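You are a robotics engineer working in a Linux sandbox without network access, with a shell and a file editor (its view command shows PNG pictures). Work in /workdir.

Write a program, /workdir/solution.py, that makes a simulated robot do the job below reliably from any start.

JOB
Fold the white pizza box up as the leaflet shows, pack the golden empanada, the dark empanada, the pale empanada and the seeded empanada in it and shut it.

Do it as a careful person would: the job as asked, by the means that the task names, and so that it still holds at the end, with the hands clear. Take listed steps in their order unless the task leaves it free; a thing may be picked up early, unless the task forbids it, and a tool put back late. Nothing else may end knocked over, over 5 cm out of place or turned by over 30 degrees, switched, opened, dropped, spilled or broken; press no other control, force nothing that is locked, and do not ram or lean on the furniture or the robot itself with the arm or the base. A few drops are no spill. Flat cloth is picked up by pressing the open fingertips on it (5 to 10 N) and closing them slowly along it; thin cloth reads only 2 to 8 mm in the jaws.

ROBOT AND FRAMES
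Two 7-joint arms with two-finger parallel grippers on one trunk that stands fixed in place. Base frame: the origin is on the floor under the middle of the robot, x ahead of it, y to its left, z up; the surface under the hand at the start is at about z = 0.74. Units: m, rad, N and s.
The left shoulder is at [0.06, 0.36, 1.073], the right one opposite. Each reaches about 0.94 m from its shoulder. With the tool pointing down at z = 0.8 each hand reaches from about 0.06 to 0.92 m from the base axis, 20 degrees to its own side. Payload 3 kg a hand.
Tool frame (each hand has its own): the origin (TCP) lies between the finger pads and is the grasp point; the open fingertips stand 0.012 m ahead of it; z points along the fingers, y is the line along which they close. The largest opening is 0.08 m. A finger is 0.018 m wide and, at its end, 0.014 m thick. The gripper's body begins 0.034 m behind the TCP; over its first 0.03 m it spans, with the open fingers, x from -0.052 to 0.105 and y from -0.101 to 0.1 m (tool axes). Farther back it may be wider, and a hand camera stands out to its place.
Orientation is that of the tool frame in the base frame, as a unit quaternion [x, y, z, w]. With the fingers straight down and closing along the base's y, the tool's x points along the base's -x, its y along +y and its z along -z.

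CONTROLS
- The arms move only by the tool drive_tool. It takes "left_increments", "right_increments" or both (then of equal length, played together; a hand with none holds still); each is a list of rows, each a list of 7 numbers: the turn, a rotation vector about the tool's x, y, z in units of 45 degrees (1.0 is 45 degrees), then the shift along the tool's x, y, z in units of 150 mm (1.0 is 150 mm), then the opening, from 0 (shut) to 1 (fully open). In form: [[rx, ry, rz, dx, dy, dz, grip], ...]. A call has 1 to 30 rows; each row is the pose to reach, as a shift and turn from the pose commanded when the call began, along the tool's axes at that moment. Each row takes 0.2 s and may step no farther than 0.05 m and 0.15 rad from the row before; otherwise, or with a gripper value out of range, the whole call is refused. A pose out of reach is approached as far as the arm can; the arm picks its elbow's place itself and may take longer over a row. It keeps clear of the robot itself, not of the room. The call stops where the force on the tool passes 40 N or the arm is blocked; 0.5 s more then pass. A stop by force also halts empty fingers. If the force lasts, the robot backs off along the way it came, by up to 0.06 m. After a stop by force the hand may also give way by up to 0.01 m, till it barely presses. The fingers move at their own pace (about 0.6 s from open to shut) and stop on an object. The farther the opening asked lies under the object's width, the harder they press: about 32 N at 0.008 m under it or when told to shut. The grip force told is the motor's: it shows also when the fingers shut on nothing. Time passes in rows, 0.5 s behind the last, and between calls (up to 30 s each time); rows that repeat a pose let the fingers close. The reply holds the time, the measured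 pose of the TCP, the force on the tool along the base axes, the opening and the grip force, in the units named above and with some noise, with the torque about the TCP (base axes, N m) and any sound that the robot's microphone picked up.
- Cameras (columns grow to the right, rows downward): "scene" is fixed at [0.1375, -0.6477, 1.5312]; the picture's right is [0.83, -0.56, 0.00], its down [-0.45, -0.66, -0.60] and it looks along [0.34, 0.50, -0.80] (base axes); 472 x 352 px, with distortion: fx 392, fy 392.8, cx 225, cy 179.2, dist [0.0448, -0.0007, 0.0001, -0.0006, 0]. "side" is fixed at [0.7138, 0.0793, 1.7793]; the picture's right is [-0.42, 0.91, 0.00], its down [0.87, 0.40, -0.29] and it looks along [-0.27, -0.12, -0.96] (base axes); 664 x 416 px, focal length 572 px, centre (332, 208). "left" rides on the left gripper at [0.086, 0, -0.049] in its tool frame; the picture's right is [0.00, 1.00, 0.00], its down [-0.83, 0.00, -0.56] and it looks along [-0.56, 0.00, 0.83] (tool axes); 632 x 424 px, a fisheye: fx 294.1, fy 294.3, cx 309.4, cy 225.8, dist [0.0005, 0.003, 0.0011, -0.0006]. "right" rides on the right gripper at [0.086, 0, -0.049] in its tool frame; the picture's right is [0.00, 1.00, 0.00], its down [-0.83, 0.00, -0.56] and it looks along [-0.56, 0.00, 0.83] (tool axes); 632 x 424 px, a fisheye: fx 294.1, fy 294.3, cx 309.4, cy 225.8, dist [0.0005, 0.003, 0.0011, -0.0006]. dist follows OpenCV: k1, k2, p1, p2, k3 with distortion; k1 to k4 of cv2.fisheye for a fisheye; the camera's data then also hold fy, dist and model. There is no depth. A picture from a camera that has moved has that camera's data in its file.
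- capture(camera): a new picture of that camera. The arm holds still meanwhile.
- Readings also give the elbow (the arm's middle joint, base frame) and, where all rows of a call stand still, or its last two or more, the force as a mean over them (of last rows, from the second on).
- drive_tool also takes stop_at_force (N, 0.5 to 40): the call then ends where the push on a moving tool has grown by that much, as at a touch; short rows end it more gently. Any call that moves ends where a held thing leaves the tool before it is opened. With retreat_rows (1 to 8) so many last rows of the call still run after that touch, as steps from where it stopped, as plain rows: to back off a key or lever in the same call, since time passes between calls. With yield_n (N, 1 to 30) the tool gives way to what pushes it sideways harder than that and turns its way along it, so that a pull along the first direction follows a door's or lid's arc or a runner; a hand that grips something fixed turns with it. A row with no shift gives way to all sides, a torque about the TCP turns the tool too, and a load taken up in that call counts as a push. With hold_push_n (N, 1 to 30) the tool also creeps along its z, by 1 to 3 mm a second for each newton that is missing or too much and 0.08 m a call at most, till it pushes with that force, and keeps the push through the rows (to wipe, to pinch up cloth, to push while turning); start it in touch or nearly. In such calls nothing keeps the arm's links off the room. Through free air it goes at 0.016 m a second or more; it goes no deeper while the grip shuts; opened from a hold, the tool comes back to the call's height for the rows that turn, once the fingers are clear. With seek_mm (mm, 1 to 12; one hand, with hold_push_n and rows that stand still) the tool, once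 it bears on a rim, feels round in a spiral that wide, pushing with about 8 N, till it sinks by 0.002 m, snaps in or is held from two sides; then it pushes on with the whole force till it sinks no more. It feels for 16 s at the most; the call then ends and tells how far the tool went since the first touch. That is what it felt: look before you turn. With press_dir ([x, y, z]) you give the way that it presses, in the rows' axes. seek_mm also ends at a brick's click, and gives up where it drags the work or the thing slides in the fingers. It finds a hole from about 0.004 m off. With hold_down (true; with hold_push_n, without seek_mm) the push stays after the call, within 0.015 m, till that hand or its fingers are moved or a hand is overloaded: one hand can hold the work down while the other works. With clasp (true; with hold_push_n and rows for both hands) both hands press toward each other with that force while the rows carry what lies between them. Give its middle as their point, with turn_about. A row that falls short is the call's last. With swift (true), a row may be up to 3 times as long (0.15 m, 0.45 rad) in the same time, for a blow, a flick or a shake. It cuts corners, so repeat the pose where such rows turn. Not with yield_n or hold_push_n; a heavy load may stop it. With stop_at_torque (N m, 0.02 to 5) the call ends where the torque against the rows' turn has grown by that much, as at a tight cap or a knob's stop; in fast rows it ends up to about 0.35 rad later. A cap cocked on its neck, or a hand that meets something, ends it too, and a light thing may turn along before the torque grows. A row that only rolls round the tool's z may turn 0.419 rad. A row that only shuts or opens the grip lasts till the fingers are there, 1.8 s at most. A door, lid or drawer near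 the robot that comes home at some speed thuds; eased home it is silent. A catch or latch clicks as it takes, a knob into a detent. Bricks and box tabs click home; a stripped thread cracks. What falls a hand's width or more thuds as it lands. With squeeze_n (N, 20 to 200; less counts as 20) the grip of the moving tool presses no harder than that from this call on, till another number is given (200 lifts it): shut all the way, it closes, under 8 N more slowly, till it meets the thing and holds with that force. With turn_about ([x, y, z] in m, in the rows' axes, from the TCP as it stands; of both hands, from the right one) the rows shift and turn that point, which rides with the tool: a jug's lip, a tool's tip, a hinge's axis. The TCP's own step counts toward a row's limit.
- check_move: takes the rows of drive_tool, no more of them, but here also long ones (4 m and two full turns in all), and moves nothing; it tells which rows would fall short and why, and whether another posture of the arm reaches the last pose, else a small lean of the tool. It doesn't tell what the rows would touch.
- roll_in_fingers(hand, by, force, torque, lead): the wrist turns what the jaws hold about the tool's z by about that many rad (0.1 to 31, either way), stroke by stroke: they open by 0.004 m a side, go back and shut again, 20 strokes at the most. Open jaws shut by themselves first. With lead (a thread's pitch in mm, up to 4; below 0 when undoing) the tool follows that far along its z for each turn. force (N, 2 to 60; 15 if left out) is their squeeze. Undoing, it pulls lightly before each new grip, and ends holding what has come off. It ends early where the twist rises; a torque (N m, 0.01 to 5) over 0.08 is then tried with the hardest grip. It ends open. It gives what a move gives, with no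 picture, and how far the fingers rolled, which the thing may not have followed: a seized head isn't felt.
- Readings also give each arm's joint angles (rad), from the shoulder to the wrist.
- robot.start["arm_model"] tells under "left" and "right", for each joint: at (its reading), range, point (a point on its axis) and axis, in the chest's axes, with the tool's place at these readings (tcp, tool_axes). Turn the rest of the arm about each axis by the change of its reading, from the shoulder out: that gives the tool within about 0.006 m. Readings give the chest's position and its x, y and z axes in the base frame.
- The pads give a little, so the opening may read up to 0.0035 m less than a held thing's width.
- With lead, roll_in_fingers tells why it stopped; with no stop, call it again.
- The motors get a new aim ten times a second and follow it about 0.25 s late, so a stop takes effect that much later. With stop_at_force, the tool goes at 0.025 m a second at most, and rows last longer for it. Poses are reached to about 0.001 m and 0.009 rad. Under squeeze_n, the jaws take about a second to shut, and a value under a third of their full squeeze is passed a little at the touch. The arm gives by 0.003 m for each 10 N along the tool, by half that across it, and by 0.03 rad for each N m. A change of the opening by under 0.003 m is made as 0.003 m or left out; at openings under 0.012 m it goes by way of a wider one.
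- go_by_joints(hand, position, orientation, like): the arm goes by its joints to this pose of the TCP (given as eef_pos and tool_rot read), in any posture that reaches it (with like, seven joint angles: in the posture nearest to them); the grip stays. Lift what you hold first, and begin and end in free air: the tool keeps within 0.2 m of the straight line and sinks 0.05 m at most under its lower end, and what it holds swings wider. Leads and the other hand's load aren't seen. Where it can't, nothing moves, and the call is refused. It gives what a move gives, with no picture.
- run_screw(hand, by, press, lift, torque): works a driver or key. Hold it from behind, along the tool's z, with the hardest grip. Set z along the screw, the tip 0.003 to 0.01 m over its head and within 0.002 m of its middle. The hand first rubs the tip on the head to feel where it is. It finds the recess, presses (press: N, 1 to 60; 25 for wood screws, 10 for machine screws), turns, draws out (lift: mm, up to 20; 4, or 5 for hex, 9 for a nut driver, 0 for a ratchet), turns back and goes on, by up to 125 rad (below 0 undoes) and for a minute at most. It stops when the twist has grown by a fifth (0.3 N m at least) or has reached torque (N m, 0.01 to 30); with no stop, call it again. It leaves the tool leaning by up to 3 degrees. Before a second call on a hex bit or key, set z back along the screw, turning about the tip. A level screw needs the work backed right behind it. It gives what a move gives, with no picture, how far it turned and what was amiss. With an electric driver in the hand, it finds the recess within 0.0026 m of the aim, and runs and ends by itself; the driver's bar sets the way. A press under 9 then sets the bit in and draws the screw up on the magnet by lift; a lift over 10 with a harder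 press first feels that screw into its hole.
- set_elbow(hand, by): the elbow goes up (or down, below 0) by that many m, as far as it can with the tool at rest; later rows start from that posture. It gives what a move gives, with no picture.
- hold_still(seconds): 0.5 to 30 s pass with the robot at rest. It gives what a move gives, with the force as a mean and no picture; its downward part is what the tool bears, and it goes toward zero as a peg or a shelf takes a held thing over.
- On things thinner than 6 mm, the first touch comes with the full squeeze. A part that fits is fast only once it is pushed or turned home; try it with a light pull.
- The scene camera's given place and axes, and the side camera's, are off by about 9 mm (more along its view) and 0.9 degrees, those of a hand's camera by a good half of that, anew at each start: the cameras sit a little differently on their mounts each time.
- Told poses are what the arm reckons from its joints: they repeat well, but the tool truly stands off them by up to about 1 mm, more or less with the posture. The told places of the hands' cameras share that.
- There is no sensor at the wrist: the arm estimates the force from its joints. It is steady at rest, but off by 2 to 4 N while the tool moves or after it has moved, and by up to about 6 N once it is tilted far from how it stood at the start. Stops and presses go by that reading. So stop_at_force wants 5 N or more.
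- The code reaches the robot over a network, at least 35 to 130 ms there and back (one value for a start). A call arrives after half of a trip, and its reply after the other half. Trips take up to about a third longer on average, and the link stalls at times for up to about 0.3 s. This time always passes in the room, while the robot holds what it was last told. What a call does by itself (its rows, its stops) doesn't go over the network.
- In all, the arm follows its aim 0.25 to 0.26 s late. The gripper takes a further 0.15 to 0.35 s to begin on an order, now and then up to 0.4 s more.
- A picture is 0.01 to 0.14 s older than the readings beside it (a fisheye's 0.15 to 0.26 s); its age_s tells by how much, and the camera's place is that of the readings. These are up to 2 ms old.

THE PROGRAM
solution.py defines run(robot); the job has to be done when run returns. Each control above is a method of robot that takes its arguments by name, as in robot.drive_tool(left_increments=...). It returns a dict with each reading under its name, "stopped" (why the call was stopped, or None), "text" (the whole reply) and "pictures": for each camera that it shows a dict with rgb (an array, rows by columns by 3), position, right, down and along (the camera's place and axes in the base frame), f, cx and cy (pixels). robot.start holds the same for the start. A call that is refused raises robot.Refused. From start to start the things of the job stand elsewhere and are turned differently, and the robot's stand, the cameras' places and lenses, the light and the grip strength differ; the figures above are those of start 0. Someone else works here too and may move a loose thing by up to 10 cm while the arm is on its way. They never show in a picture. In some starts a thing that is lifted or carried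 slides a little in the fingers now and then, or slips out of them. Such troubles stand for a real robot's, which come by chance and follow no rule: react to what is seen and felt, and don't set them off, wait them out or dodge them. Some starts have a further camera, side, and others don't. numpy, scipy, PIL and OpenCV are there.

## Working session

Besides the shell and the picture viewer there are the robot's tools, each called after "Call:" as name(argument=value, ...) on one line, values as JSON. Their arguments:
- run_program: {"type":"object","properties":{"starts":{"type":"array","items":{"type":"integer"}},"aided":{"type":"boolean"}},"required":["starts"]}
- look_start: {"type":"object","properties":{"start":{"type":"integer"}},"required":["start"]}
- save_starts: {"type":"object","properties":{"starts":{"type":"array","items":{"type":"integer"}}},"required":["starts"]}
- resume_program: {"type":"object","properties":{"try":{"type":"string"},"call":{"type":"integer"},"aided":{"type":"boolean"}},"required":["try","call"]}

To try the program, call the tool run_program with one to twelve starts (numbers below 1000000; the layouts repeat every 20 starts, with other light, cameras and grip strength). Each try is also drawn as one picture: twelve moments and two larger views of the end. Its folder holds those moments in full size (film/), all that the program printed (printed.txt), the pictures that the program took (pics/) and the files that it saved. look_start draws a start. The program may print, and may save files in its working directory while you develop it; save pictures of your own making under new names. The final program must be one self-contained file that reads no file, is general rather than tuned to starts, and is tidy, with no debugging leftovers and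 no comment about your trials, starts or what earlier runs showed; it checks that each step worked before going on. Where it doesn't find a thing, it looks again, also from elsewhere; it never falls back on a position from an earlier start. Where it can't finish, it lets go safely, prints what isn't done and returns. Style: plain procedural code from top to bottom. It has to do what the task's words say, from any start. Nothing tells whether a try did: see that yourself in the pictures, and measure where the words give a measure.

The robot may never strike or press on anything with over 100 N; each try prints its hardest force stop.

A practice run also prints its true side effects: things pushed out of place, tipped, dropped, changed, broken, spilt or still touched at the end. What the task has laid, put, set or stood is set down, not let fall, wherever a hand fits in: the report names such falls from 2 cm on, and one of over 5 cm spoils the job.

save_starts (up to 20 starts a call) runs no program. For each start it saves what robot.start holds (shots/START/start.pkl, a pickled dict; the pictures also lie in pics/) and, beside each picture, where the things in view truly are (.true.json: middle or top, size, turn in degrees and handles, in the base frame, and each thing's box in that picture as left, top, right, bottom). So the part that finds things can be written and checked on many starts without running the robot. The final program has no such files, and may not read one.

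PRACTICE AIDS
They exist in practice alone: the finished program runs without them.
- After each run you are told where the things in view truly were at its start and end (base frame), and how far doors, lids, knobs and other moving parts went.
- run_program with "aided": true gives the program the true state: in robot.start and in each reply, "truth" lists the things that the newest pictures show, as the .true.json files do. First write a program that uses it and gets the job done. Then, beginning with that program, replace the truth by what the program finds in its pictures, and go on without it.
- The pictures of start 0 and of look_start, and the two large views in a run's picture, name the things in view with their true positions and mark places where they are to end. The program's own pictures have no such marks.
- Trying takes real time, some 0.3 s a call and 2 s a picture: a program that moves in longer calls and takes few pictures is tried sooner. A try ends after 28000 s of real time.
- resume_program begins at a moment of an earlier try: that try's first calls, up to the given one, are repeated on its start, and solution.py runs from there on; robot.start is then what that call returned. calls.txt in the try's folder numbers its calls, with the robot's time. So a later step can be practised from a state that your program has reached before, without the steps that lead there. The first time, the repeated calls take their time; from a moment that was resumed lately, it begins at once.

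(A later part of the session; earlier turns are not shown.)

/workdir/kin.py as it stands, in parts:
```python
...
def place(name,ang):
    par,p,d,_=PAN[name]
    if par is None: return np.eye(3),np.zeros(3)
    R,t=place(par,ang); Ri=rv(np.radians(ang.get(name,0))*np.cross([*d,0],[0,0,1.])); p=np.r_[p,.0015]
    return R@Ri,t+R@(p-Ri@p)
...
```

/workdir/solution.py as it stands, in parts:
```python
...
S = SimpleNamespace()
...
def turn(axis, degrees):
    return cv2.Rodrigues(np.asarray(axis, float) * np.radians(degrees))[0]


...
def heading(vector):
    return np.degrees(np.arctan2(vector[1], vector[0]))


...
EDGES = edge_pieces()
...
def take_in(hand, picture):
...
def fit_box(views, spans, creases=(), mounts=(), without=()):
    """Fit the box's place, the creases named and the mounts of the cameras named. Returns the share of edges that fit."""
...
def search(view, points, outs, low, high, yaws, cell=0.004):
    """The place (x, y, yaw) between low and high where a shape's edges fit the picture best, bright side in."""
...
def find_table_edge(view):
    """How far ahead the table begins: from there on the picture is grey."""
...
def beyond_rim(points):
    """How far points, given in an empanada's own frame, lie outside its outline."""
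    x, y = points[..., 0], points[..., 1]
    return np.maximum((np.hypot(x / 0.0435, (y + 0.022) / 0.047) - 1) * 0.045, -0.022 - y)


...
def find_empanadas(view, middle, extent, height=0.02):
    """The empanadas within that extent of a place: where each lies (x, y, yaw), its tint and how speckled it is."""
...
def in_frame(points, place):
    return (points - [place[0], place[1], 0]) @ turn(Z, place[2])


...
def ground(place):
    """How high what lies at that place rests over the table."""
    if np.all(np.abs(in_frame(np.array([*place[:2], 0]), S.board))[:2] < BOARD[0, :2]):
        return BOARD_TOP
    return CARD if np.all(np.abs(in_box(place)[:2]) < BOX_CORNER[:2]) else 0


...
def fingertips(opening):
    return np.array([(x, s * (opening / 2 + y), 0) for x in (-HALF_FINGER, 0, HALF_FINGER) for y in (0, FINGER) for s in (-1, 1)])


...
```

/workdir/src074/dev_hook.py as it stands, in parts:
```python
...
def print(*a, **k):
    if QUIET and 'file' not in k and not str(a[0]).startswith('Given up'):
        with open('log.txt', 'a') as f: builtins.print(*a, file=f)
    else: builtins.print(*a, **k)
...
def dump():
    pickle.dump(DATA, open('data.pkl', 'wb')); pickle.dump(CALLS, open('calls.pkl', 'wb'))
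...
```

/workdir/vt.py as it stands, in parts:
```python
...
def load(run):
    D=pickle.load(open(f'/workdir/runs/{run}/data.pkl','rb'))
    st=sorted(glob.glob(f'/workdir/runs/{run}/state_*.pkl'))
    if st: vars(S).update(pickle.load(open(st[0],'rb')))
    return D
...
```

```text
truly, parts that move: white pizza box right back ear turns from 90 (shut) to 0 (open) degrees: 0 at the start, -31.8 to 148.6 on the way, 89.5 at the end; white pizza box back wall turns from 90 (shut) to 0 (open) degrees: -0 at the start, -1.7 to 90.5 on the way, 87.8 at the end; white pizza box right lid wing turns from 90 (shut) to 0 (open) degrees: 0 at the start, 0 to 152.8 on the way, 90.5 at the end; white pizza box right side turns from 90 (shut) to 0 (open) degrees: 0 at the start, 0 to 147.7 on the way, 90 at the end; white pizza box lid turns from 90 (shut) to 0 (open) degrees: 0 at the start, -1.4 to 94.4 on the way, 94.4 at the end; white pizza box left back ear turns from 90 (shut) to 0 (open) degrees: 0 at the start, -34.2 to 148.5 on the way, 89.5 at the end; white pizza box lid flap turns from 90 (shut) to 0 (open) degrees: 0 at the start, -0.6 to 128.8 on the way, 85.5 at the end; white pizza box left lid wing turns from 90 (shut) to 0 (open) degrees: 0 at the start, 0 to 156.1 on the way, 89.5 at the end
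a move of the right hand has stopped in row 23 (left hand): the force on the tool passed its limit at 40 N (the readings are from after the stop); the commanded pose is now the measured one
the box may have moved

start 169: the program ran to its end; ended at 1228 s after 689 calls; force stops 0; side effects: none; picture: runs/083_start169/film.png
truly, at the start (base frame, m): white pizza box middle [0.634, -0.238, 0.742], turned 162.0 degrees; golden empanada middle [0.71, 0.08, 0.767], turned 179.0 degrees; white pizza box inside top [0.633, -0.24, 0.743], turned 162.0 degrees; dark empanada middle [0.705, 0.16, 0.767], turned -174.0 degrees; pale empanada middle [0.589, 0.075, 0.767], turned -172.0 degrees; seeded empanada middle [0.586, 0.155, 0.767], turned -179.0 degrees; white pizza box back wall middle [0.598, -0.35, 0.742], turned to -0.0 degrees (shut 90.0, open 0.0); white pizza box right back ear middle [0.478, -0.311, 0.742], turned to 0.0 degrees (shut 90.0, open 0.0); white pizza box lid middle [0.564, -0.457, 0.741], turned to 0.0 degrees (shut 90.0, open 0.0); serving board middle [0.648, 0.12, 0.747], turned 93.0 degrees; white pizza box right lid wing middle [0.452, -0.424, 0.742], turned to 0.0 degrees (shut 90.0, open 0.0); white pizza box right side middle [0.513, -0.199, 0.742], turned to -0.0 degrees (shut 90.0, open 0.0); white pizza box left back ear middle [0.72, -0.388, 0.742], turned to 0.0 degrees (shut 90.0, open 0.0); white pizza box left lid wing middle [0.675, -0.495, 0.741], turned to 0.0 degrees (shut 90.0, open 0.0); white pizza box left side middle [0.755, -0.277, 0.742], turned to -0.0 degrees (shut 90.0, open 0.0); white pizza box lid flap middle [0.532, -0.559, 0.741], turned to 0.0 degrees (shut 90.0, open 0.0)
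truly, at the end (base frame, m): white pizza box middle [0.503, -0.081, 0.741], turned -176.0 degrees; golden empanada middle [0.547, -0.116, 0.756], turned 176.0 degrees; white pizza box inside top [0.503, -0.083, 0.743], turned -176.0 degrees; dark empanada middle [0.463, -0.121, 0.756], turned 3.0 degrees; pale empanada middle [0.544, -0.047, 0.756], turned -176.0 degrees; seeded empanada middle [0.459, -0.052, 0.756], turned -2.0 degrees; white pizza box lid middle [0.504, -0.088, 0.789], turned to 94.5 degrees (shut 90.0, open 0.0); white pizza box wall top middle [0.497, 0.007, 0.793], turned to 80.6 degrees (shut 90.0, open 0.0); white pizza box right lid wing middle [0.407, -0.092, 0.769], turned to 91.0 degrees (shut 90.0, open 0.0); white pizza box right side middle [0.402, -0.088, 0.767], turned to 90.0 degrees (shut 90.0, open 0.0); white pizza box right front ear middle [0.425, 0.002, 0.767], turned to 89.6 degrees (shut 90.0, open 0.0); white pizza box right back ear middle [0.437, -0.175, 0.767], turned to 89.5 degrees (shut 90.0, open 0.0); white pizza box inner wall middle [0.497, 0.003, 0.769], turned to 98.4 degrees (shut 90.0, open 0.0); white pizza box lid flap middle [0.497, -0.001, 0.765], turned to 85.3 degrees (shut 90.0, open 0.0); white pizza box front wall middle [0.497, 0.011, 0.767], turned to 89.5 degrees (shut 90.0, open 0.0); white pizza box back wall middle [0.51, -0.173, 0.767], turned to 87.7 degrees (shut 90.0, open 0.0)
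truly, parts that move: white pizza box back wall turns from 90 (shut) to 0 (open) degrees: -0 at the start, -0.9 to 90.5 on the way, 87.7 at the end; white pizza box right back ear turns from 90 (shut) to 0 (open) degrees: 0 at the start, -27.9 to 146.9 on the way, 89.5 at the end; white pizza box lid turns from 90 (shut) to 0 (open) degrees: 0 at the start, -1.5 to 94.5 on the way, 94.5 at the end; white pizza box right lid wing turns from 90 (shut) to 0 (open) degrees: 0 at the start, -0.1 to 153.6 on the way, 91 at the end; white pizza box right side turns from 90 (shut) to 0 (open) degrees: -0 at the start, -0 to 146.8 on the way, 90 at the end; white pizza box left back ear turns from 90 (shut) to 0 (open) degrees: 0 at the start, -27.9 to 149 on the way, 89.5 at the end; white pizza box left lid wing turns from 90 (shut) to 0 (open) degrees: 0 at the start, 0 to 155.5 on the way, 89.8 at the end; white pizza box left side turns from 90 (shut) to 0 (open) degrees: -0 at the start, -0 to 146.8 on the way, 89.6 at the end
the empanada is no longer there
the empanada is no longer there
```

```bash
cd /workdir
grep -n -iE "stop|force on" runs/083_start157/calls.txt | cut -c1-260 | tail -12; echo; sed -n '1,3p' runs/083_start157/calls.txt | cut -c1-300; ls runs/083_start157/pics | wc -l; ls runs/083_start157/pics | grep png | tail -40 | tr '\n' ' '
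python3 - <<'E'
import glob
from PIL import Image, ImageDraw
ds=sorted(glob.glob('/workdir/runs/08[23]_start*'))
W,H=300,224
sheet=Image.new('RGB',(W*6,H*4))
for i,d in enumerate(ds):
    im=Image.open(sorted(glob.glob(d+'/film/*.png'))[-1]).convert('RGB')
    w,h=im.size
    im=im.resize((W,H))
    ImageDraw.Draw(im).text((4,4),d[-3:],fill=(255,0,0))
    sheet.paste(im,((i%6)*W,(i//6)*H))
sheet.save('/workdir/pics/ends_082_083.png')
E
```

```text
1 1.8 s drive_tool
2 2.8 s go_by_joints
3 4.5 s drive_tool
194
500_left.png 513_right.png 516_right.png 521_left.png 524_left.png 529_left.png 532_left.png 554_left.png 557_left.png 562_left.png 565_left.png 587_left.png 590_left.png 595_left.png 598_left.png 604_left.png 608_left.png 613_left.png 616_left.png 622_left.png 625_left.png 630_left.png 639_left.png 643_left.png 648_left.png 651_left.png 672_left.png 675_left.png 681_left.png 684_left.png 705_left.png 708_left.png 718_right.png 721_left.png 728_right.png 731_right.png 738_right.png 740_left.png 766_right.png 769_right.png 
```

View /workdir/pics/ends_082_083.png

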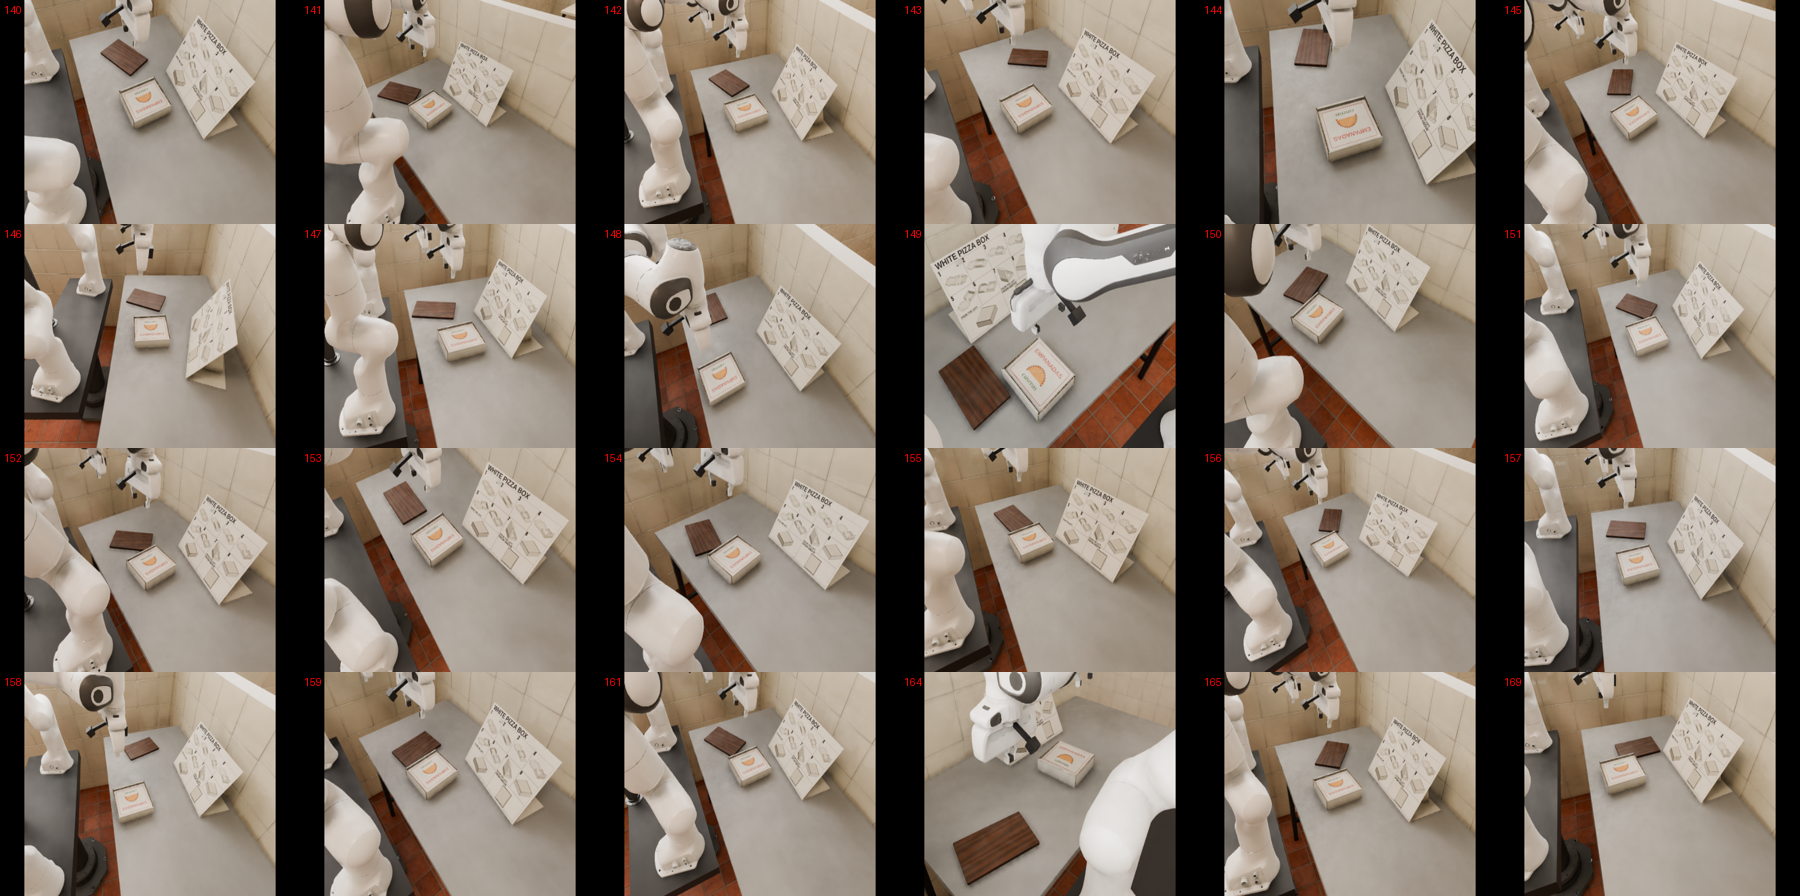

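```bash
cd /workdir && python3 - <<'E'
from PIL import Image, ImageDraw
n=[587,590,595,598,604,608,613,616,622,625,630,639,643,648,651,672]
W,H=474,318
sheet=Image.new('RGB',(W*4,H*4))
for i,k in enumerate(n):
    im=Image.open(f'/workdir/runs/083_start157/pics/{k}_left.png').convert('RGB').resize((W,H))
    ImageDraw.Draw(im).text((4,4),str(k),fill=(255,0,0))
    sheet.paste(im,((i%4)*W,(i//4)*H))
sheet.save('/workdir/pics/s157.png')
E
sed -n '535,610p' runs/083_start157/calls.txt | tr '\n' ';'; cat runs/083_start157/pics/598_left.json
```

```text
535 986.3 s hold_still;536 986.4 s capture;537 990.2 s drive_tool;538 991.1 s go_by_joints;539 994.1 s drive_tool;540 995.1 s hold_still;541 995.2 s capture;542 997.1 s drive_tool;543 998.2 s hold_still;544 998.2 s capture;545 999.1 s drive_tool;546 1002.3 s drive_tool;547 1004.1 s drive_tool;548 1007.4 s drive_tool;549 1008.5 s hold_still;550 1008.5 s capture;551 1011.4 s drive_tool;552 1012.4 s hold_still;553 1012.5 s capture;554 1016.4 s drive_tool;555 1017.2 s go_by_joints;556 1020.2 s drive_tool;557 1021.2 s hold_still;558 1021.3 s capture;559 1023.2 s drive_tool;560 1024.3 s hold_still;561 1024.3 s capture;562 1025.2 s drive_tool;563 1028.0 s drive_tool;564 1029.9 s drive_tool;565 1033.2 s drive_tool;566 1034.3 s hold_still;567 1034.3 s capture;568 1037.2 s drive_tool;569 1038.2 s hold_still;570 1038.3 s capture;571 1042.1 s drive_tool;572 1042.9 s go_by_joints;573 1045.9 s drive_tool;574 1046.9 s hold_still;575 1047.0 s capture;576 1048.9 s drive_tool;577 1049.7 s drive_tool;578 1053.5 s drive_tool;579 1055.2 s drive_tool;580 1056.2 s drive_tool;581 1058.1 s drive_tool;582 1061.4 s drive_tool;583 1062.5 s hold_still;584 1062.5 s capture;585 1065.4 s drive_tool;586 1066.5 s hold_still;587 1066.5 s capture;588 1070.5 s drive_tool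;589 1071.3 s go_by_joints;590 1074.2 s drive_tool;591 1075.3 s hold_still;592 1075.3 s capture;593 1077.3 s drive_tool;594 1078.3 s hold_still;595 1078.3 s capture;596 1079.3 s drive_tool;597 1083.0 s drive_tool;598 1083.8 s drive_tool;599 1085.0 s drive_tool;600 1086.3 s drive_tool;601 1087.6 s drive_tool;602 1088.9 s drive_tool;603 1090.1 s drive_tool;604 1091.2 s hold_still;605 1092.2 s hold_still;606 1093.3 s hold_still;607 1094.1 s drive_tool;608 1099.9 s drive_tool;609 1101.8 s drive_tool;610 1104.0 s drive_tool;{"position": [0.4941, 0.2781, 0.8767], "right": [0.2742, 0.9616, 0.0003], "down": [0.7964, -0.2272, 0.5605], "along": [0.5392, -0.1534, -0.8281], "f": 294.1, "cx": 309.4, "cy": 225.8, "fy": 294.3, "dist": [0.0005, 0.003, 0.0011, -0.0006], "model": "fisheye", "age_s": 0.198}
```

View /workdir/pics/s157.png

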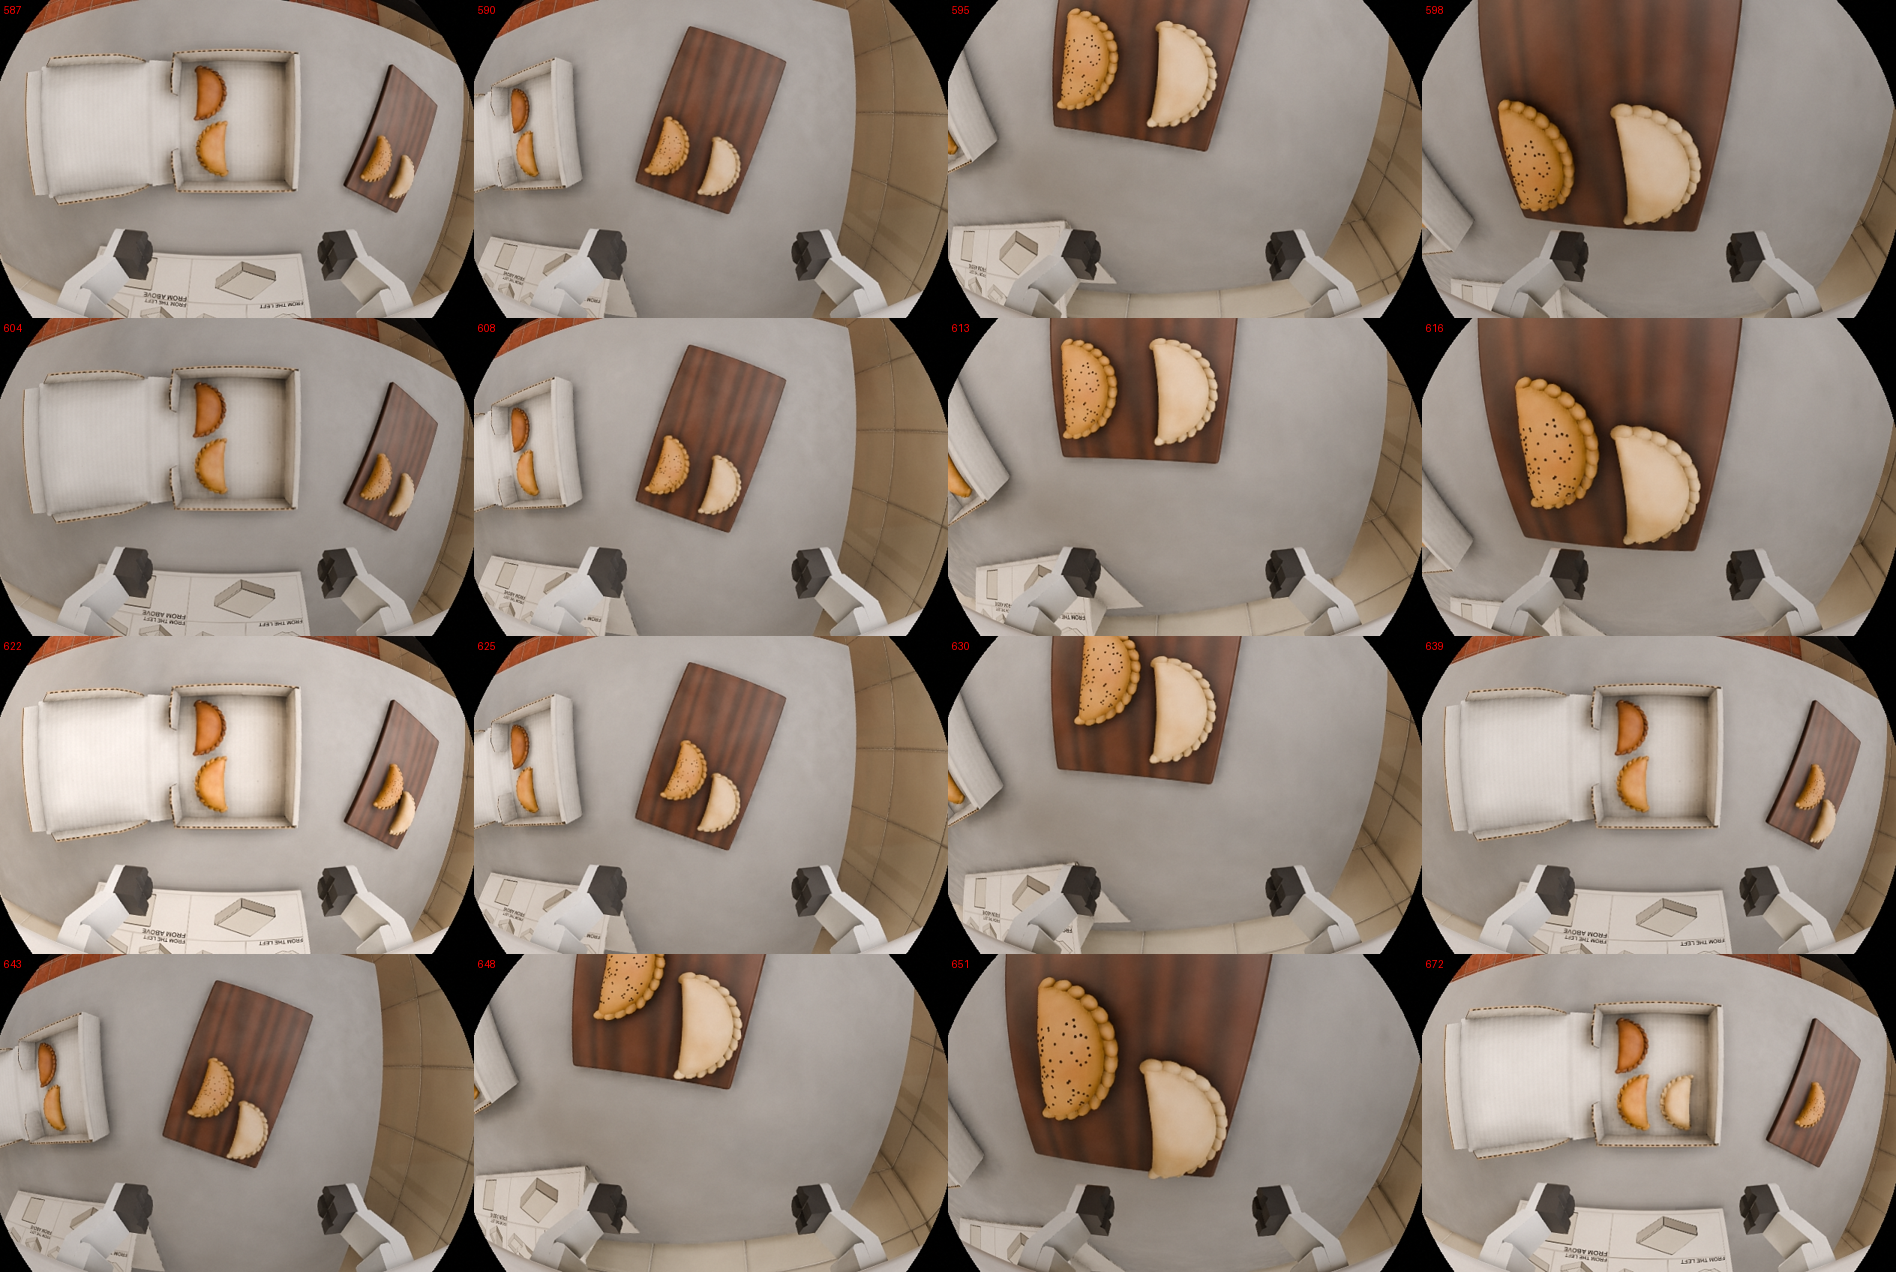

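```bash
cd /workdir && cat src/d_see.py | sed -n '1,60p;170,240p'
```

```text
# ---------------------------------------------------------------- pictures

def take_in(hand, picture):
    gray = np.log(cv2.GaussianBlur(picture['rgb'].astype(np.float32).mean(2), (0, 0), 0.7) + 12)
    brown = np.log(cv2.GaussianBlur(picture['rgb'].astype(np.float32), (0, 0), 0.7) + 12) @ np.float32([1, 0, -1])
    return SimpleNamespace(hand=hand, rgb=picture['rgb'], gray=gray, brown=brown, position=np.array(picture['position']),
                           axes=np.array([picture[key] for key in ('right', 'down', 'along')]).T,
                           focus=np.array([picture['f'], picture['fy']]), dist=picture['dist'],
                           centre=np.array([picture['cx'], picture['cy']]))


def snap(hand):
    wait(0.5)
    return take_in(hand, S.robot.capture(camera=hand)['pictures'][hand])


def camera(view):
    """The camera's place and axes, with the measured error of its mount."""
    mount = S.mount[view.hand]
    return view.position + view.axes @ mount[:3], view.axes @ Rotation.from_rotvec(mount[3:]).as_matrix()


def project(view, points):
    position, axes = camera(view)
    rays = (points - position) @ axes
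    radius = np.hypot(rays[..., 0], rays[..., 1]) + 1e-12
    angle = np.arctan2(radius, rays[..., 2])
    bent = angle * np.polyval([*view.dist[::-1], 1], angle ** 2)
    return view.centre + view.focus * rays[..., :2] * (bent / radius)[..., None]


def in_picture(view, pixels):
    """Inside the lens's circle and clear of the hand's own fingers."""
    u, v = np.moveaxis((pixels - view.centre) / view.focus, -1, 0)
    fingers = v > np.where(np.abs(u) < 0.33, 0.55, 0.25)
    return (np.hypot(u, v) < 1.02) & ~fingers & (pixels.min(-1) > 4)


def sample(image, pixels):
    pixels = pixels.astype(np.float32)
    flat = cv2.remap(image, pixels.reshape(len(pixels), -1, 2), None, cv2.INTER_LINEAR, borderMode=cv2.BORDER_REPLICATE)
    return flat.reshape(pixels.shape[:-1] + image.shape[2:])


def from_above(view, image, corner, size, cell, height):
    """The picture laid out on a level plane: rows run along the base's x, columns along its y."""
    rows, columns = np.mgrid[:size[0], :size[1]]
    pixels = project(view, np.dstack([corner[0] + rows * cell, corner[1] + columns * cell, rows * 0 + TABLE + height]))
    return sample(image, pixels), in_picture(view, pixels)


def hidden(points, eye, places):
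    """Which points of the box's frame a panel hides from the eye."""
    rotations, shifts = places[0], places[1][:, None]
    near, far = (points - shifts) @ rotations - Z * CARD / 2, (eye - shifts) @ rotations - Z * CARD / 2
    share = near[..., 2] / (near[..., 2] - far[..., 2] + 1e-12)
    crossing = near + (far - near) * share[..., None]
    inside = (crossing @ BOUNDS[..., :3].transpose(0, 2, 1) + BOUNDS[:, None, :, 3]).max(2) < 0.001


def along_sides(sides):
    """Points and outward directions along straight edges, each given as start, end and outward direction."""
    return (np.concatenate([np.linspace(start, end, 14)[1:-1] for start, end, _ in sides]),
            np.repeat([out for _, _, out in sides], 12, axis=0))


def find_leaflet(view):
    """The middle and the heading of the leaflet's foot; its own x runs up the slope."""
    foot, slope = Y * LEAFLET_WIDTH / 2, np.array([0.12, 0, 0.12 * LEAFLET_SLOPE])
    shape = along_sides([(-foot, foot, -X), (-foot, foot, -X), (foot, foot + slope, Y), (-foot, slope - foot, -Y)])
    return search(view, *shape, (0.5, -0.55), (0.98, 0.15), range(-40, 41, 2))


def find_board(view):
    points, outs = along_sides(list(sides_of(BOARD)))
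    return search(view, points, -outs, (0.25, -0.1), (0.85, 0.55), range(0, 180, 3))


def find_table_edge(view):
    """How far ahead the table begins: from there on the picture is grey."""
    colour, seen = from_above(view, view.rgb.astype(np.float32), (0.12, -0.7), (190, 450), 0.002, 0)
    ratio = colour / np.median(colour[160:][seen[160:]], axis=0)
    grey = (ratio.min(2) > 0.55) & (ratio.min(2) > 0.85 * ratio.max(2))
    bare = np.nonzero((grey & seen).sum(1) < 0.5 * seen.sum(1))[0]
    return 0.12 + 0.002 * (bare[-1] + 1) if len(bare) else 0.12


def beyond_rim(points):
    """How far points, given in an empanada's own frame, lie outside its outline."""
    x, y = points[..., 0], points[..., 1]
    return np.maximum((np.hypot(x / 0.0435, (y + 0.022) / 0.047) - 1) * 0.045, -0.022 - y)


def half_moon(yaw, cell):
    """An empanada's outline as a filter: its inside counts for, a band around it against."""
    beyond = beyond_rim(np.dstack(np.mgrid[-40:41, -40:41] * cell) @ turn(Z, yaw)[:2, :2])
    inside = np.clip(0.5 - beyond / cell, 0, 1)
    band = np.clip(0.5 - (beyond - 0.005) / cell, 0, 1) - inside
    return (inside / inside.sum() - band / band.sum()).astype(np.float32)


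def find_empanadas(view, middle, extent, height=0.02):
    """The empanadas within that extent of a place: where each lies (x, y, yaw), its tint and how speckled it is."""
    cell = 0.0015
    count = int(2 * (extent + 0.06) / cell)
    corner = np.asarray(middle[:2]) - count * cell / 2
    colour, seen = from_above(view, view.rgb.astype(np.float32), corner, (count, count), cell, height)
    pixels = view.rgb[40:260, 120:-120].reshape(-1, 3).astype(float)
    neutral = pixels[pixels.min(1) > np.maximum(0.76 * pixels.max(1), 0.3 * np.percentile(pixels, 90))]
    white = np.median(neutral / neutral.mean(1)[:, None], axis=0) * np.percentile(neutral.mean(1), 35)
    red, _, blue = np.moveaxis(colour / white, -1, 0)
    pastry = np.clip((red - blue - 0.5 * np.maximum(1.15 - red, 0) - 0.06) / 0.08, 0, 1)
    seen[corner[0] + cell * np.arange(count) < S.table_edge] = False
    pastry = np.where(seen, pastry, 0.5).astype(np.float32)
    yaws = np.arange(0, 360, 4)
    scores = np.array([cv2.filter2D(pastry, -1, half_moon(yaw, cell), borderType=cv2.BORDER_CONSTANT) for yaw in yaws])
    found = []
    while (score := scores.max()) > 0.5 and len(found) < 8:
        turned, row, column = np.unravel_index(scores.argmax(), scores.shape)
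        scores[:, np.hypot(*(np.mgrid[:count, :count] - np.array([row, column])[:, None, None])) < 0.04 / cell] = 0
        place = np.array([*(corner + cell * np.array([row, column])), yaws[turned]])
        if np.abs(place[:2] - middle[:2]).max() > extent:
            continue
        spot = np.dstack([*np.mgrid[-0.02:0.02:0.001, -0.014:0.01:0.001], np.full((40, 24), TABLE + height + 0.012)])
        spot = project(view, spot @ turn(Z, place[2]).T + [*place[:2], 0])
        crust, shade = np.median(sample(view.rgb, spot) / white, axis=(0, 1)), sample(view.gray, spot)
        found.append(SimpleNamespace(place=place, tint=crust[1] / crust[0], score=score,
                                     specks=np.percentile(cv2.medianBlur(shade, 5) - shade, 98)))
    return found
```

```bash
cd /workdir && cat > t9.py <<'E'
import glob, json, sys, numpy as np
from PIL import Image
from multiprocessing import Pool
import solution as s
s.S.mount={h:np.zeros(6) for h in s.HANDS}; s.S.table_edge=0.2
def one(f):
    j=json.load(open(f))
    if 'position' not in j or not (0.86<j['position'][2]<0.885) or abs(j['along'][2]+0.828)>0.01 or abs(j['right'][2])>0.02: return None
    j['rgb']=np.array(Image.open(f[:-5]+'.png').convert('RGB'))
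    v=s.take_in('left',j)
    back=-np.array(j['along'][:2]); back/=np.linalg.norm(back)
    tcp=np.array(j['position'][:2])-back*0.086
    fo=sorted(s.find_empanadas(v,tcp,0.09,0.024),key=lambda e:np.linalg.norm(e.place[:2]-tcp))
    if not fo: return f,None,[]
    pl=np.array([*tcp,s.heading(back)])
    pts=s.fingertips(0.066)@s.turn(s.Z,pl[2]).T+[*pl[:2],0]
    return f,(round(float(np.linalg.norm(fo[0].place[:2]-tcp))*1000,1),round(float(fo[0].score),2)),[(round(float(s.beyond_rim(s.in_frame(pts,e.place)).min())*1000,1),round(float(e.score),2)) for e in fo[1:]]
if __name__=='__main__':
    fs=[f for f in sorted(glob.glob('runs/08[23]_start*/pics/*_left.json')+glob.glob('runs/07[56]_start*/pics/*_left.json')) if int(f.split('/')[-1].split('_')[0])>400]
    with Pool(8) as p: r=[x for x in p.map(one,fs,8) if x]
    print(len(r),'close views')
    g=sorted((n[0],n[1],f[5:-10],t) for f,t,ns in r for n in ns)
    print(len(g),'neighbours; smallest gaps:'); [print(x) for x in g[:22]]
    print('weak scores',[x for x in g if x[1]<0.66][:30])
    print('targets off',[(f[5:-10],t) for f,t,ns in r if t is None or t[0]>5 or t[1]<0.7])
E
timeout 550 python3 t9.py
```

```text
223 close views
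125 neighbours; smallest gaps:
(-15.6, 0.71, '082_start146/pics/402', (44.7, 0.63))
(-11.1, 0.56, '082_start141/pics/578', (16.8, 0.53))
(-7.2, 0.57, '082_start141/pics/689', (12.9, 0.52))
(-6.3, 0.69, '082_start145/pics/447', (56.4, 0.61))
(-5.8, 0.56, '083_start153/pics/547', (16.8, 0.52))
(-5.1, 0.68, '076_start125/pics/476', (52.8, 0.61))
(-4.2, 0.7, '083_start165/pics/460', (50.6, 0.51))
(-3.9, 0.67, '075_start105/pics/430', (53.5, 0.61))
(-2.9, 0.67, '083_start157/pics/616', (8.5, 0.71))
(-2.8, 0.66, '083_start169/pics/646', (9.0, 0.8))
(-2.2, 0.65, '083_start164/pics/611', (8.7, 0.63))
(-1.8, 0.63, '075_start109/pics/624', (9.1, 0.68))
(-1.7, 0.52, '083_start154/pics/532', (21.2, 0.56))
(-0.7, 0.65, '076_start125/pics/726', (6.0, 0.67))
(-0.7, 0.92, '076_start112/pics/661', (6.4, 0.88))
(-0.1, 0.66, '083_start159/pics/402', (40.6, 0.61))
(0.1, 0.64, '083_start164/pics/545', (9.1, 0.68))
(0.3, 0.9, '076_start112/pics/590', (5.4, 0.87))
(1.2, 0.67, '075_start105/pics/650', (4.7, 0.69))
(1.4, 0.84, '075_start106/pics/602', (7.5, 0.88))
(2.1, 0.63, '082_start151/pics/617', (4.7, 0.73))
(2.6, 0.63, '075_start108/pics/584', (4.7, 0.83))
weak scores [(-11.1, 0.56, '082_start141/pics/578', (16.8, 0.53)), (-7.2, 0.57, '082_start141/pics/689', (12.9, 0.52)), (-5.8, 0.56, '083_start153/pics/547', (16.8, 0.52)), (-2.2, 0.65, '083_start164/pics/611', (8.7, 0.63)), (-1.8, 0.63, '075_start109/pics/624', (9.1, 0.68)), (-1.7, 0.52, '083_start154/pics/532', (21.2, 0.56)), (-0.7, 0.65, '076_start125/pics/726', (6.0, 0.67)), (0.1, 0.64, '083_start164/pics/545', (9.1, 0.68)), (2.1, 0.63, '082_start151/pics/617', (4.7, 0.73)), (2.6, 0.63, '075_start108/pics/584', (4.7, 0.83)), (2.6, 0.63, '076_start115/pics/634', (6.2, 0.73)), (2.7, 0.64, '083_start157/pics/598', (8.5, 0.71)), (2.7, 0.65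, '082_start150/pics/609', (3.0, 0.78)), (3.3, 0.59, '075_start109/pics/567', (6.7, 0.67)), (3.7, 0.62, '075_start108/pics/527', (4.7, 0.81)), (4.6, 0.63, '075_start111/pics/596', (3.4, 0.77)), (4.7, 0.59, '083_start156/pics/620', (4.7, 0.6)), (4.7, 0.64, '083_start161/pics/615', (1.5, 0.81)), (5.2, 0.61, '083_start157/pics/532', (9.6, 0.67)), (5.5, 0.62, '082_start150/pics/543', (4.5, 0.74)), (5.7, 0.58, '076_start113/pics/580', (9.0, 0.59)), (5.9, 0.61, '082_start144/pics/642', (3.0, 0.59)), (6.0, 0.62, '082_start144/pics/542', (8.5, 0.66)), (6.2, 0.59, '075_start107/pics/595', (4.7, 0.61)), (6.3, 0.6, '075_start101/pics/622', (12.8, 0.65)), (6.4, 0.62, '075_start111/pics/538', (3.4, 0.71)), (7.9, 0.61, '083_start158/pics/597', (0.0, 0.63)), (8.0, 0.61, '076_start115/pics/534', (7.5, 0.71)), (8.4, 0.61, '075_start100/pics/575', (5.4, 0.67)), (8.5, 0.63, '083_start159/pics/568', (5.4, 0.78))]
targets off [('075_start100/pics/517', (6.7, 0.66)), ('075_start100/pics/546', (5.4, 0.69)), ('075_start100/pics/575', (5.4, 0.67)), ('075_start100/pics/604', (8.1, 0.66)), ('075_start101/pics/564', (16.8, 0.63)), ('075_start101/pics/593', (12.9, 0.63)), ('075_start101/pics/622', (12.8, 0.65)), ('075_start101/pics/650', (15.7, 0.62)), ('075_start102/pics/549', (10.9, 0.89)), ('075_start102/pics/577', (6.7, 0.89)), ('075_start102/pics/606', (6.7, 0.89)), ('075_start102/pics/635', (10.1, 0.89)), ('075_start103/pics/521', (6.4, 0.8)), ('075_start103/pics/550', (6.4, 0.84)), ('075_start103/pics/579', (7.5, 0.84)), ('075_start104/pics/551', (15.4, 0.57)), ('075_start104/pics/579', (12.0, 0.59)), ('075_start104/pics/608', (13.6, 0.56)), ('075_start104/pics/644', (15.4, 0.57)), ('075_start105/pics/430', (53.5, 0.61)), ('075_start105/pics/650', (4.7, 0.69)), ('075_start106/pics/545', (9.1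, 0.87)), ('075_start106/pics/573', (6.2, 0.89)), ('075_start106/pics/602', (7.5, 0.88)), ('075_start106/pics/631', (9.0, 0.88)), ('075_start107/pics/524', (8.5, 0.59)), ('075_start107/pics/553', (29.5, 0.6)), ('075_start107/pics/567', (6.2, 0.59)), ('075_start107/pics/595', (4.7, 0.61)), ('075_start107/pics/624', (7.6, 0.6)), ('075_start109/pics/567', (6.7, 0.67)), ('075_start109/pics/596', (6.7, 0.74)), ('075_start109/pics/624', (9.1, 0.68)), ('075_start109/pics/653', (8.1, 0.73)), ('075_start109/pics/682', (10.1, 0.72)), ('075_start109/pics/710', (10.6, 0.7)), ('075_start110/pics/555', (6.7, 0.85)), ('075_start110/pics/584', (5.4, 0.81)), ('075_start110/pics/641', (5.4, 0.82)), ('076_start112/pics/407', None), ('076_start112/pics/425', None), ('076_start112/pics/590', (5.4, 0.87)), ('076_start112/pics/619', (29.1, 0.86)), ('076_start112/pics/632', (6.4, 0.86)), ('076_start112/pics/661', (6.4, 0.88)), ('076_start113/pics/523', (14.8, 0.61)), ('076_start113/pics/551', (8.7, 0.6)), ('076_start113/pics/580', (9.0, 0.59)), ('076_start113/pics/609', (10.8, 0.61)), ('076_start114/pics/566', (8.1, 0.82)), ('076_start114/pics/595', (64.0, 0.72)), ('076_start114/pics/608', (6.2, 0.84)), ('076_start114/pics/637', (6.2, 0.77)), ('076_start114/pics/666', (7.6, 0.76)), ('076_start115/pics/534', (7.5, 0.71)), ('076_start115/pics/563', (66.6, 0.7)), ('076_start115/pics/577', (6.0, 0.72)), ('076_start115/pics/605', (6.0, 0.73)), ('076_start115/pics/634', (6.2, 0.73)), ('076_start115/pics/663', (6.2, 0.73)), ('076_start116/pics/519', (8.7, 0.81)), ('076_start116/pics/548', (8.7, 0.85)), ('076_start116/pics/577', (7.5, 0.83)), ('076_start116/pics/606', (8.7, 0.81)), ('076_start117/pics/530', (6.0, 0.72)), ('076_start117/pics/559', (48.5, 0.7)), ('076_start117/pics/573', (6.2, 0.77)), ('076_start117/pics/630',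 (6.0, 0.71)), ('076_start119/pics/566', (3.4, 0.63)), ('076_start119/pics/595', (6.7, 0.57)), ('076_start119/pics/624', (4.2, 0.68)), ('076_start119/pics/652', (5.4, 0.58)), ('076_start125/pics/476', (52.8, 0.61)), ('076_start125/pics/641', (6.0, 0.77)), ('076_start125/pics/669', (6.2, 0.74)), ('076_start125/pics/726', (6.0, 0.67)), ('076_start125/pics/752', (6.0, 0.71)), ('076_start129/pics/573', (14.2, 0.58)), ('076_start129/pics/602', (18.6, 0.65)), ('076_start129/pics/630', (1.5, 0.57)), ('076_start129/pics/659', (13.6, 0.58)), ('076_start132/pics/412', None), ('076_start132/pics/430', None), ('076_start132/pics/676', (10.9, 0.74)), ('076_start137/pics/527', (12.0, 0.88)), ('076_start137/pics/556', (8.7, 0.88)), ('076_start137/pics/585', (9.1, 0.87)), ('076_start137/pics/614', (8.7, 0.88)), ('082_start141/pics/415', None), ('082_start141/pics/578', (16.8, 0.53)), ('082_start141/pics/612', (17.5, 0.61)), ('082_start141/pics/655', (7.5, 0.54)), ('082_start141/pics/689', (12.9, 0.52)), ('082_start142/pics/528', (7.6, 0.57)), ('082_start142/pics/561', (7.5, 0.58)), ('082_start142/pics/594', (11.4, 0.56)), ('082_start142/pics/628', (13.8, 0.54)), ('082_start143/pics/516', (11.7, 0.62)), ('082_start143/pics/550', (9.1, 0.63)), ('082_start143/pics/582', (12.1, 0.62)), ('082_start143/pics/616', (7.5, 0.62)), ('082_start144/pics/542', (8.5, 0.66)), ('082_start144/pics/585', (55.7, 0.55)), ('082_start144/pics/600', (4.2, 0.65)), ('082_start144/pics/642', (3.0, 0.59)), ('082_start144/pics/675', (3.4, 0.59)), ('082_start145/pics/447', (56.4, 0.61)), ('082_start145/pics/620', (8.1, 0.67)), ('082_start145/pics/653', (3.4, 0.67)), ('082_start145/pics/686', (4.2, 0.61)), ('082_start145/pics/719', (3.4, 0.63)), ('082_start145/pics/769', (9.6, 0.65)), ('082_start146/pics/402', (44.7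, 0.63)), ('082_start148/pics/546', (9.1, 0.74)), ('082_start148/pics/579', (11.4, 0.77)), ('082_start148/pics/612', (8.1, 0.78)), ('082_start148/pics/645', (8.1, 0.74)), ('082_start150/pics/676', (58.6, 0.7)), ('082_start151/pics/542', (4.2, 0.69)), ('082_start151/pics/650', (4.2, 0.69)), ('083_start152/pics/411', None), ('083_start152/pics/430', None), ('083_start152/pics/604', (7.6, 0.79)), ('083_start152/pics/636', (7.5, 0.8)), ('083_start152/pics/668', (8.1, 0.82)), ('083_start152/pics/701', (8.1, 0.83)), ('083_start152/pics/735', (8.1, 0.8)), ('083_start153/pics/547', (16.8, 0.52)), ('083_start153/pics/580', (20.8, 0.58)), ('083_start153/pics/613', (23.5, 0.55)), ('083_start153/pics/646', (29.5, 0.55)), ('083_start154/pics/532', (21.2, 0.56)), ('083_start154/pics/565', (18.0, 0.57)), ('083_start154/pics/598', (18.1, 0.56)), ('083_start154/pics/631', (16.5, 0.54)), ('083_start155/pics/594', (5.4, 0.76)), ('083_start156/pics/554', (8.1, 0.6)), ('083_start156/pics/587', (5.4, 0.62)), ('083_start156/pics/620', (4.7, 0.6)), ('083_start156/pics/653', (8.1, 0.6)), ('083_start157/pics/532', (9.6, 0.67)), ('083_start157/pics/565', (6.4, 0.7)), ('083_start157/pics/598', (8.5, 0.71)), ('083_start157/pics/616', (8.5, 0.71)), ('083_start157/pics/651', (7.5, 0.69)), ('083_start157/pics/684', (7.5, 0.67)), ('083_start158/pics/531', (7.5, 0.62)), ('083_start158/pics/564', (3.0, 0.67)), ('083_start158/pics/597', (0.0, 0.63)), ('083_start158/pics/630', (6.0, 0.65)), ('083_start159/pics/402', (40.6, 0.61)), ('083_start159/pics/568', (5.4, 0.78)), ('083_start159/pics/601', (10.6, 0.67)), ('083_start159/pics/643', (10.1, 0.81)), ('083_start159/pics/676', (8.1, 0.67)), ('083_start164/pics/545', (9.1, 0.68)), ('083_start164/pics/578', (8.1, 0.67)), ('083_start164/pics/611', (8.7, 0.63)),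 ('083_start164/pics/644', (9.5, 0.66)), ('083_start165/pics/460', (50.6, 0.51)), ('083_start165/pics/627', (13.6, 0.56)), ('083_start165/pics/660', (15.3, 0.6)), ('083_start165/pics/693', (15.1, 0.56)), ('083_start165/pics/727', (13.5, 0.55)), ('083_start169/pics/555', (7.5, 0.74)), ('083_start169/pics/588', (7.5, 0.81)), ('083_start169/pics/646', (9.0, 0.8)), ('083_start169/pics/688', (7.5, 0.78))]
```

```bash
cd /workdir && cat > t9.py <<'E'
import os
os.environ['OMP_NUM_THREADS']=os.environ['OPENBLAS_NUM_THREADS']='1'
import glob, json, pickle, numpy as np, cv2
cv2.setNumThreads(1)
from PIL import Image
from multiprocessing import Pool
import solution as s
S=s.S
def load(f):
    j=json.load(open(f)); j['rgb']=np.array(Image.open(f[:-5]+'.png').convert('RGB'))
    return s.take_in(f[:-5].split('_')[-1],j)
num=lambda f:int(f.split('/')[-1].split('_')[0])
def setup(d):
    fs=[f for f in sorted(glob.glob(d+'/pics/*_left.json')+glob.glob(d+'/pics/*_right.json'),key=num) if num(f)>0]
    v=[load(f) for f in fs[:10]]
    S.angles,S.fast=dict.fromkeys(s.PANELS,0.0),{}
    S.mount={h:np.zeros(6) for h in s.HANDS}
    cut=s.EDGES.panels==s.EDGES.beyond
    _,S.box=max((s.search(w,s.EDGES.middles[cut]+s.Z*s.CARD/2,s.EDGES.outs[cut],*s.WORK_AREA,range(0,360,2)) for w in (v[0],v[7])),key=lambda h:h[0])
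    q=s.fit_box(v,(12,8,5,3,3),mounts=s.HANDS)
    S.table_edge=s.find_table_edge(v[0]); _,S.board=max(map(s.find_board,v[6:8]),key=lambda h:h[0])
    S.box=np.array([5.,5,0])
    return [f for f in fs if 'left' in f.split('/')[-1]],q
def one(d):
    fs,q=setup(d); out=[]
    js=[json.load(open(f)) for f in fs]
    for k in range(1,len(fs)):
        a,b=js[k-1],js[k]
        if num(fs[k])-num(fs[k-1])<=4 and abs(a['position'][2]-0.94)<0.02 and b['position'][2]<0.91 and num(fs[k])>400:
            back=-np.array(b['along'][:2]); back/=np.linalg.norm(back)
            tcp=np.array([*(np.array(b['position'][:2])-back*0.086),0])
            h=s.ground(tcp)+0.01
            f1=sorted(s.find_empanadas(load(fs[k-1]),tcp,0.1,h),key=lambda e:np.linalg.norm((e.place-tcp)[:2]))
            if not f1: continue
            pl=f1[0].place
            f2=sorted(s.find_empanadas(load(fs[k]),pl,0.09,h),key=lambda e:np.linalg.norm((e.place-pl)[:2]))
            pts=s.fingertips(0.066)@s.turn(s.Z,pl[2]).T+[*pl[:2],0]
            gap=lambda es:[(round(float(s.beyond_rim(s.in_frame(pts,e.place)).min())*1000,1),round(float(e.score),2)) for e in es]
            out.append((fs[k][14:-10].replace('/pics',''),round(float(f1[0].score),2),(round(float(np.linalg.norm((f2[0].place-pl)[:2]))*1000,1),round(float(f2[0].score),2)) if f2 else None,gap(f1[1:]),gap(f2[1:])))
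    return out
if __name__=='__main__':
    ds=sorted(glob.glob('runs/08[23]_start*')+glob.glob('runs/07[56]_start*'))
    with Pool(8) as p: r=sum(p.map(one,ds,1),[])
    pickle.dump(r,open('/tmp/t9.pkl','wb'))
    print(len(r),'pairs; first-look score pct',np.percentile([x[1] for x in r],[0,5,50]),'close score',np.percentile([x[2][1] for x in r if x[2]],[0,5,50]),'offset',np.percentile([x[2][0] for x in r if x[2]],[50,90,95]))
    print('off',[(x[0],x[2]) for x in r if not x[2] or x[2][0]>5])
    for x in sorted((x for x in r if x[4]),key=lambda x:min(x[4]))[:12]: print(x)
E
timeout 570 python3 t9.py
```

```text
209 pairs; first-look score pct [0.71  0.744 0.79 ] close score [0.58 0.66 0.73] offset [1.5  3.4  4.62]
off [('107/553', (30.9, 0.74)), ('112/619', (30.8, 0.71)), ('114/566', (5.4, 0.69)), ('114/595', (65.7, 0.67)), ('115/563', (60.7, 0.7)), ('117/559', (50.4, 0.68)), ('144/585', (51.7, 0.6)), ('150/676', (56.2, 0.69))]
('157/616', 0.82, (3.4, 0.79), [(6.6, 0.73)], [(-6.2, 0.69)])
('152/701', 0.82, (3.4, 0.77), [(4.9, 0.69)], [(4.0, 0.64)])
('119/624', 0.81, (1.5, 0.74), [(5.0, 0.7)], [(4.2, 0.64)])
('150/609', 0.8, (1.5, 0.75), [(5.3, 0.7)], [(4.4, 0.64)])
('159/643', 0.82, (1.5, 0.79), [(5.7, 0.71)], [(4.4, 0.66)])
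('132/705', 0.81, (1.5, 0.76), [(6.1, 0.69)], [(4.7, 0.64)])
('145/686', 0.85, (3.4, 0.63), [(5.4, 0.72)], [(4.8, 0.63)])
('104/608', 0.84, (0.0, 0.69), [(6.2, 0.72)], [(4.9, 0.62)])
('116/577', 0.84, (0.0, 0.76), [(7.1, 0.72)], [(4.9, 0.64)])
('108/584', 0.81, (0.0, 0.74), [(5.2, 0.68)], [(5.0, 0.62)])
('147/624', 0.82, (2.1, 0.79), [(6.0, 0.7)], [(5.0, 0.65)])
('103/579', 0.82, (2.1, 0.77), [(5.4, 0.69)], [(5.1, 0.65)])
```

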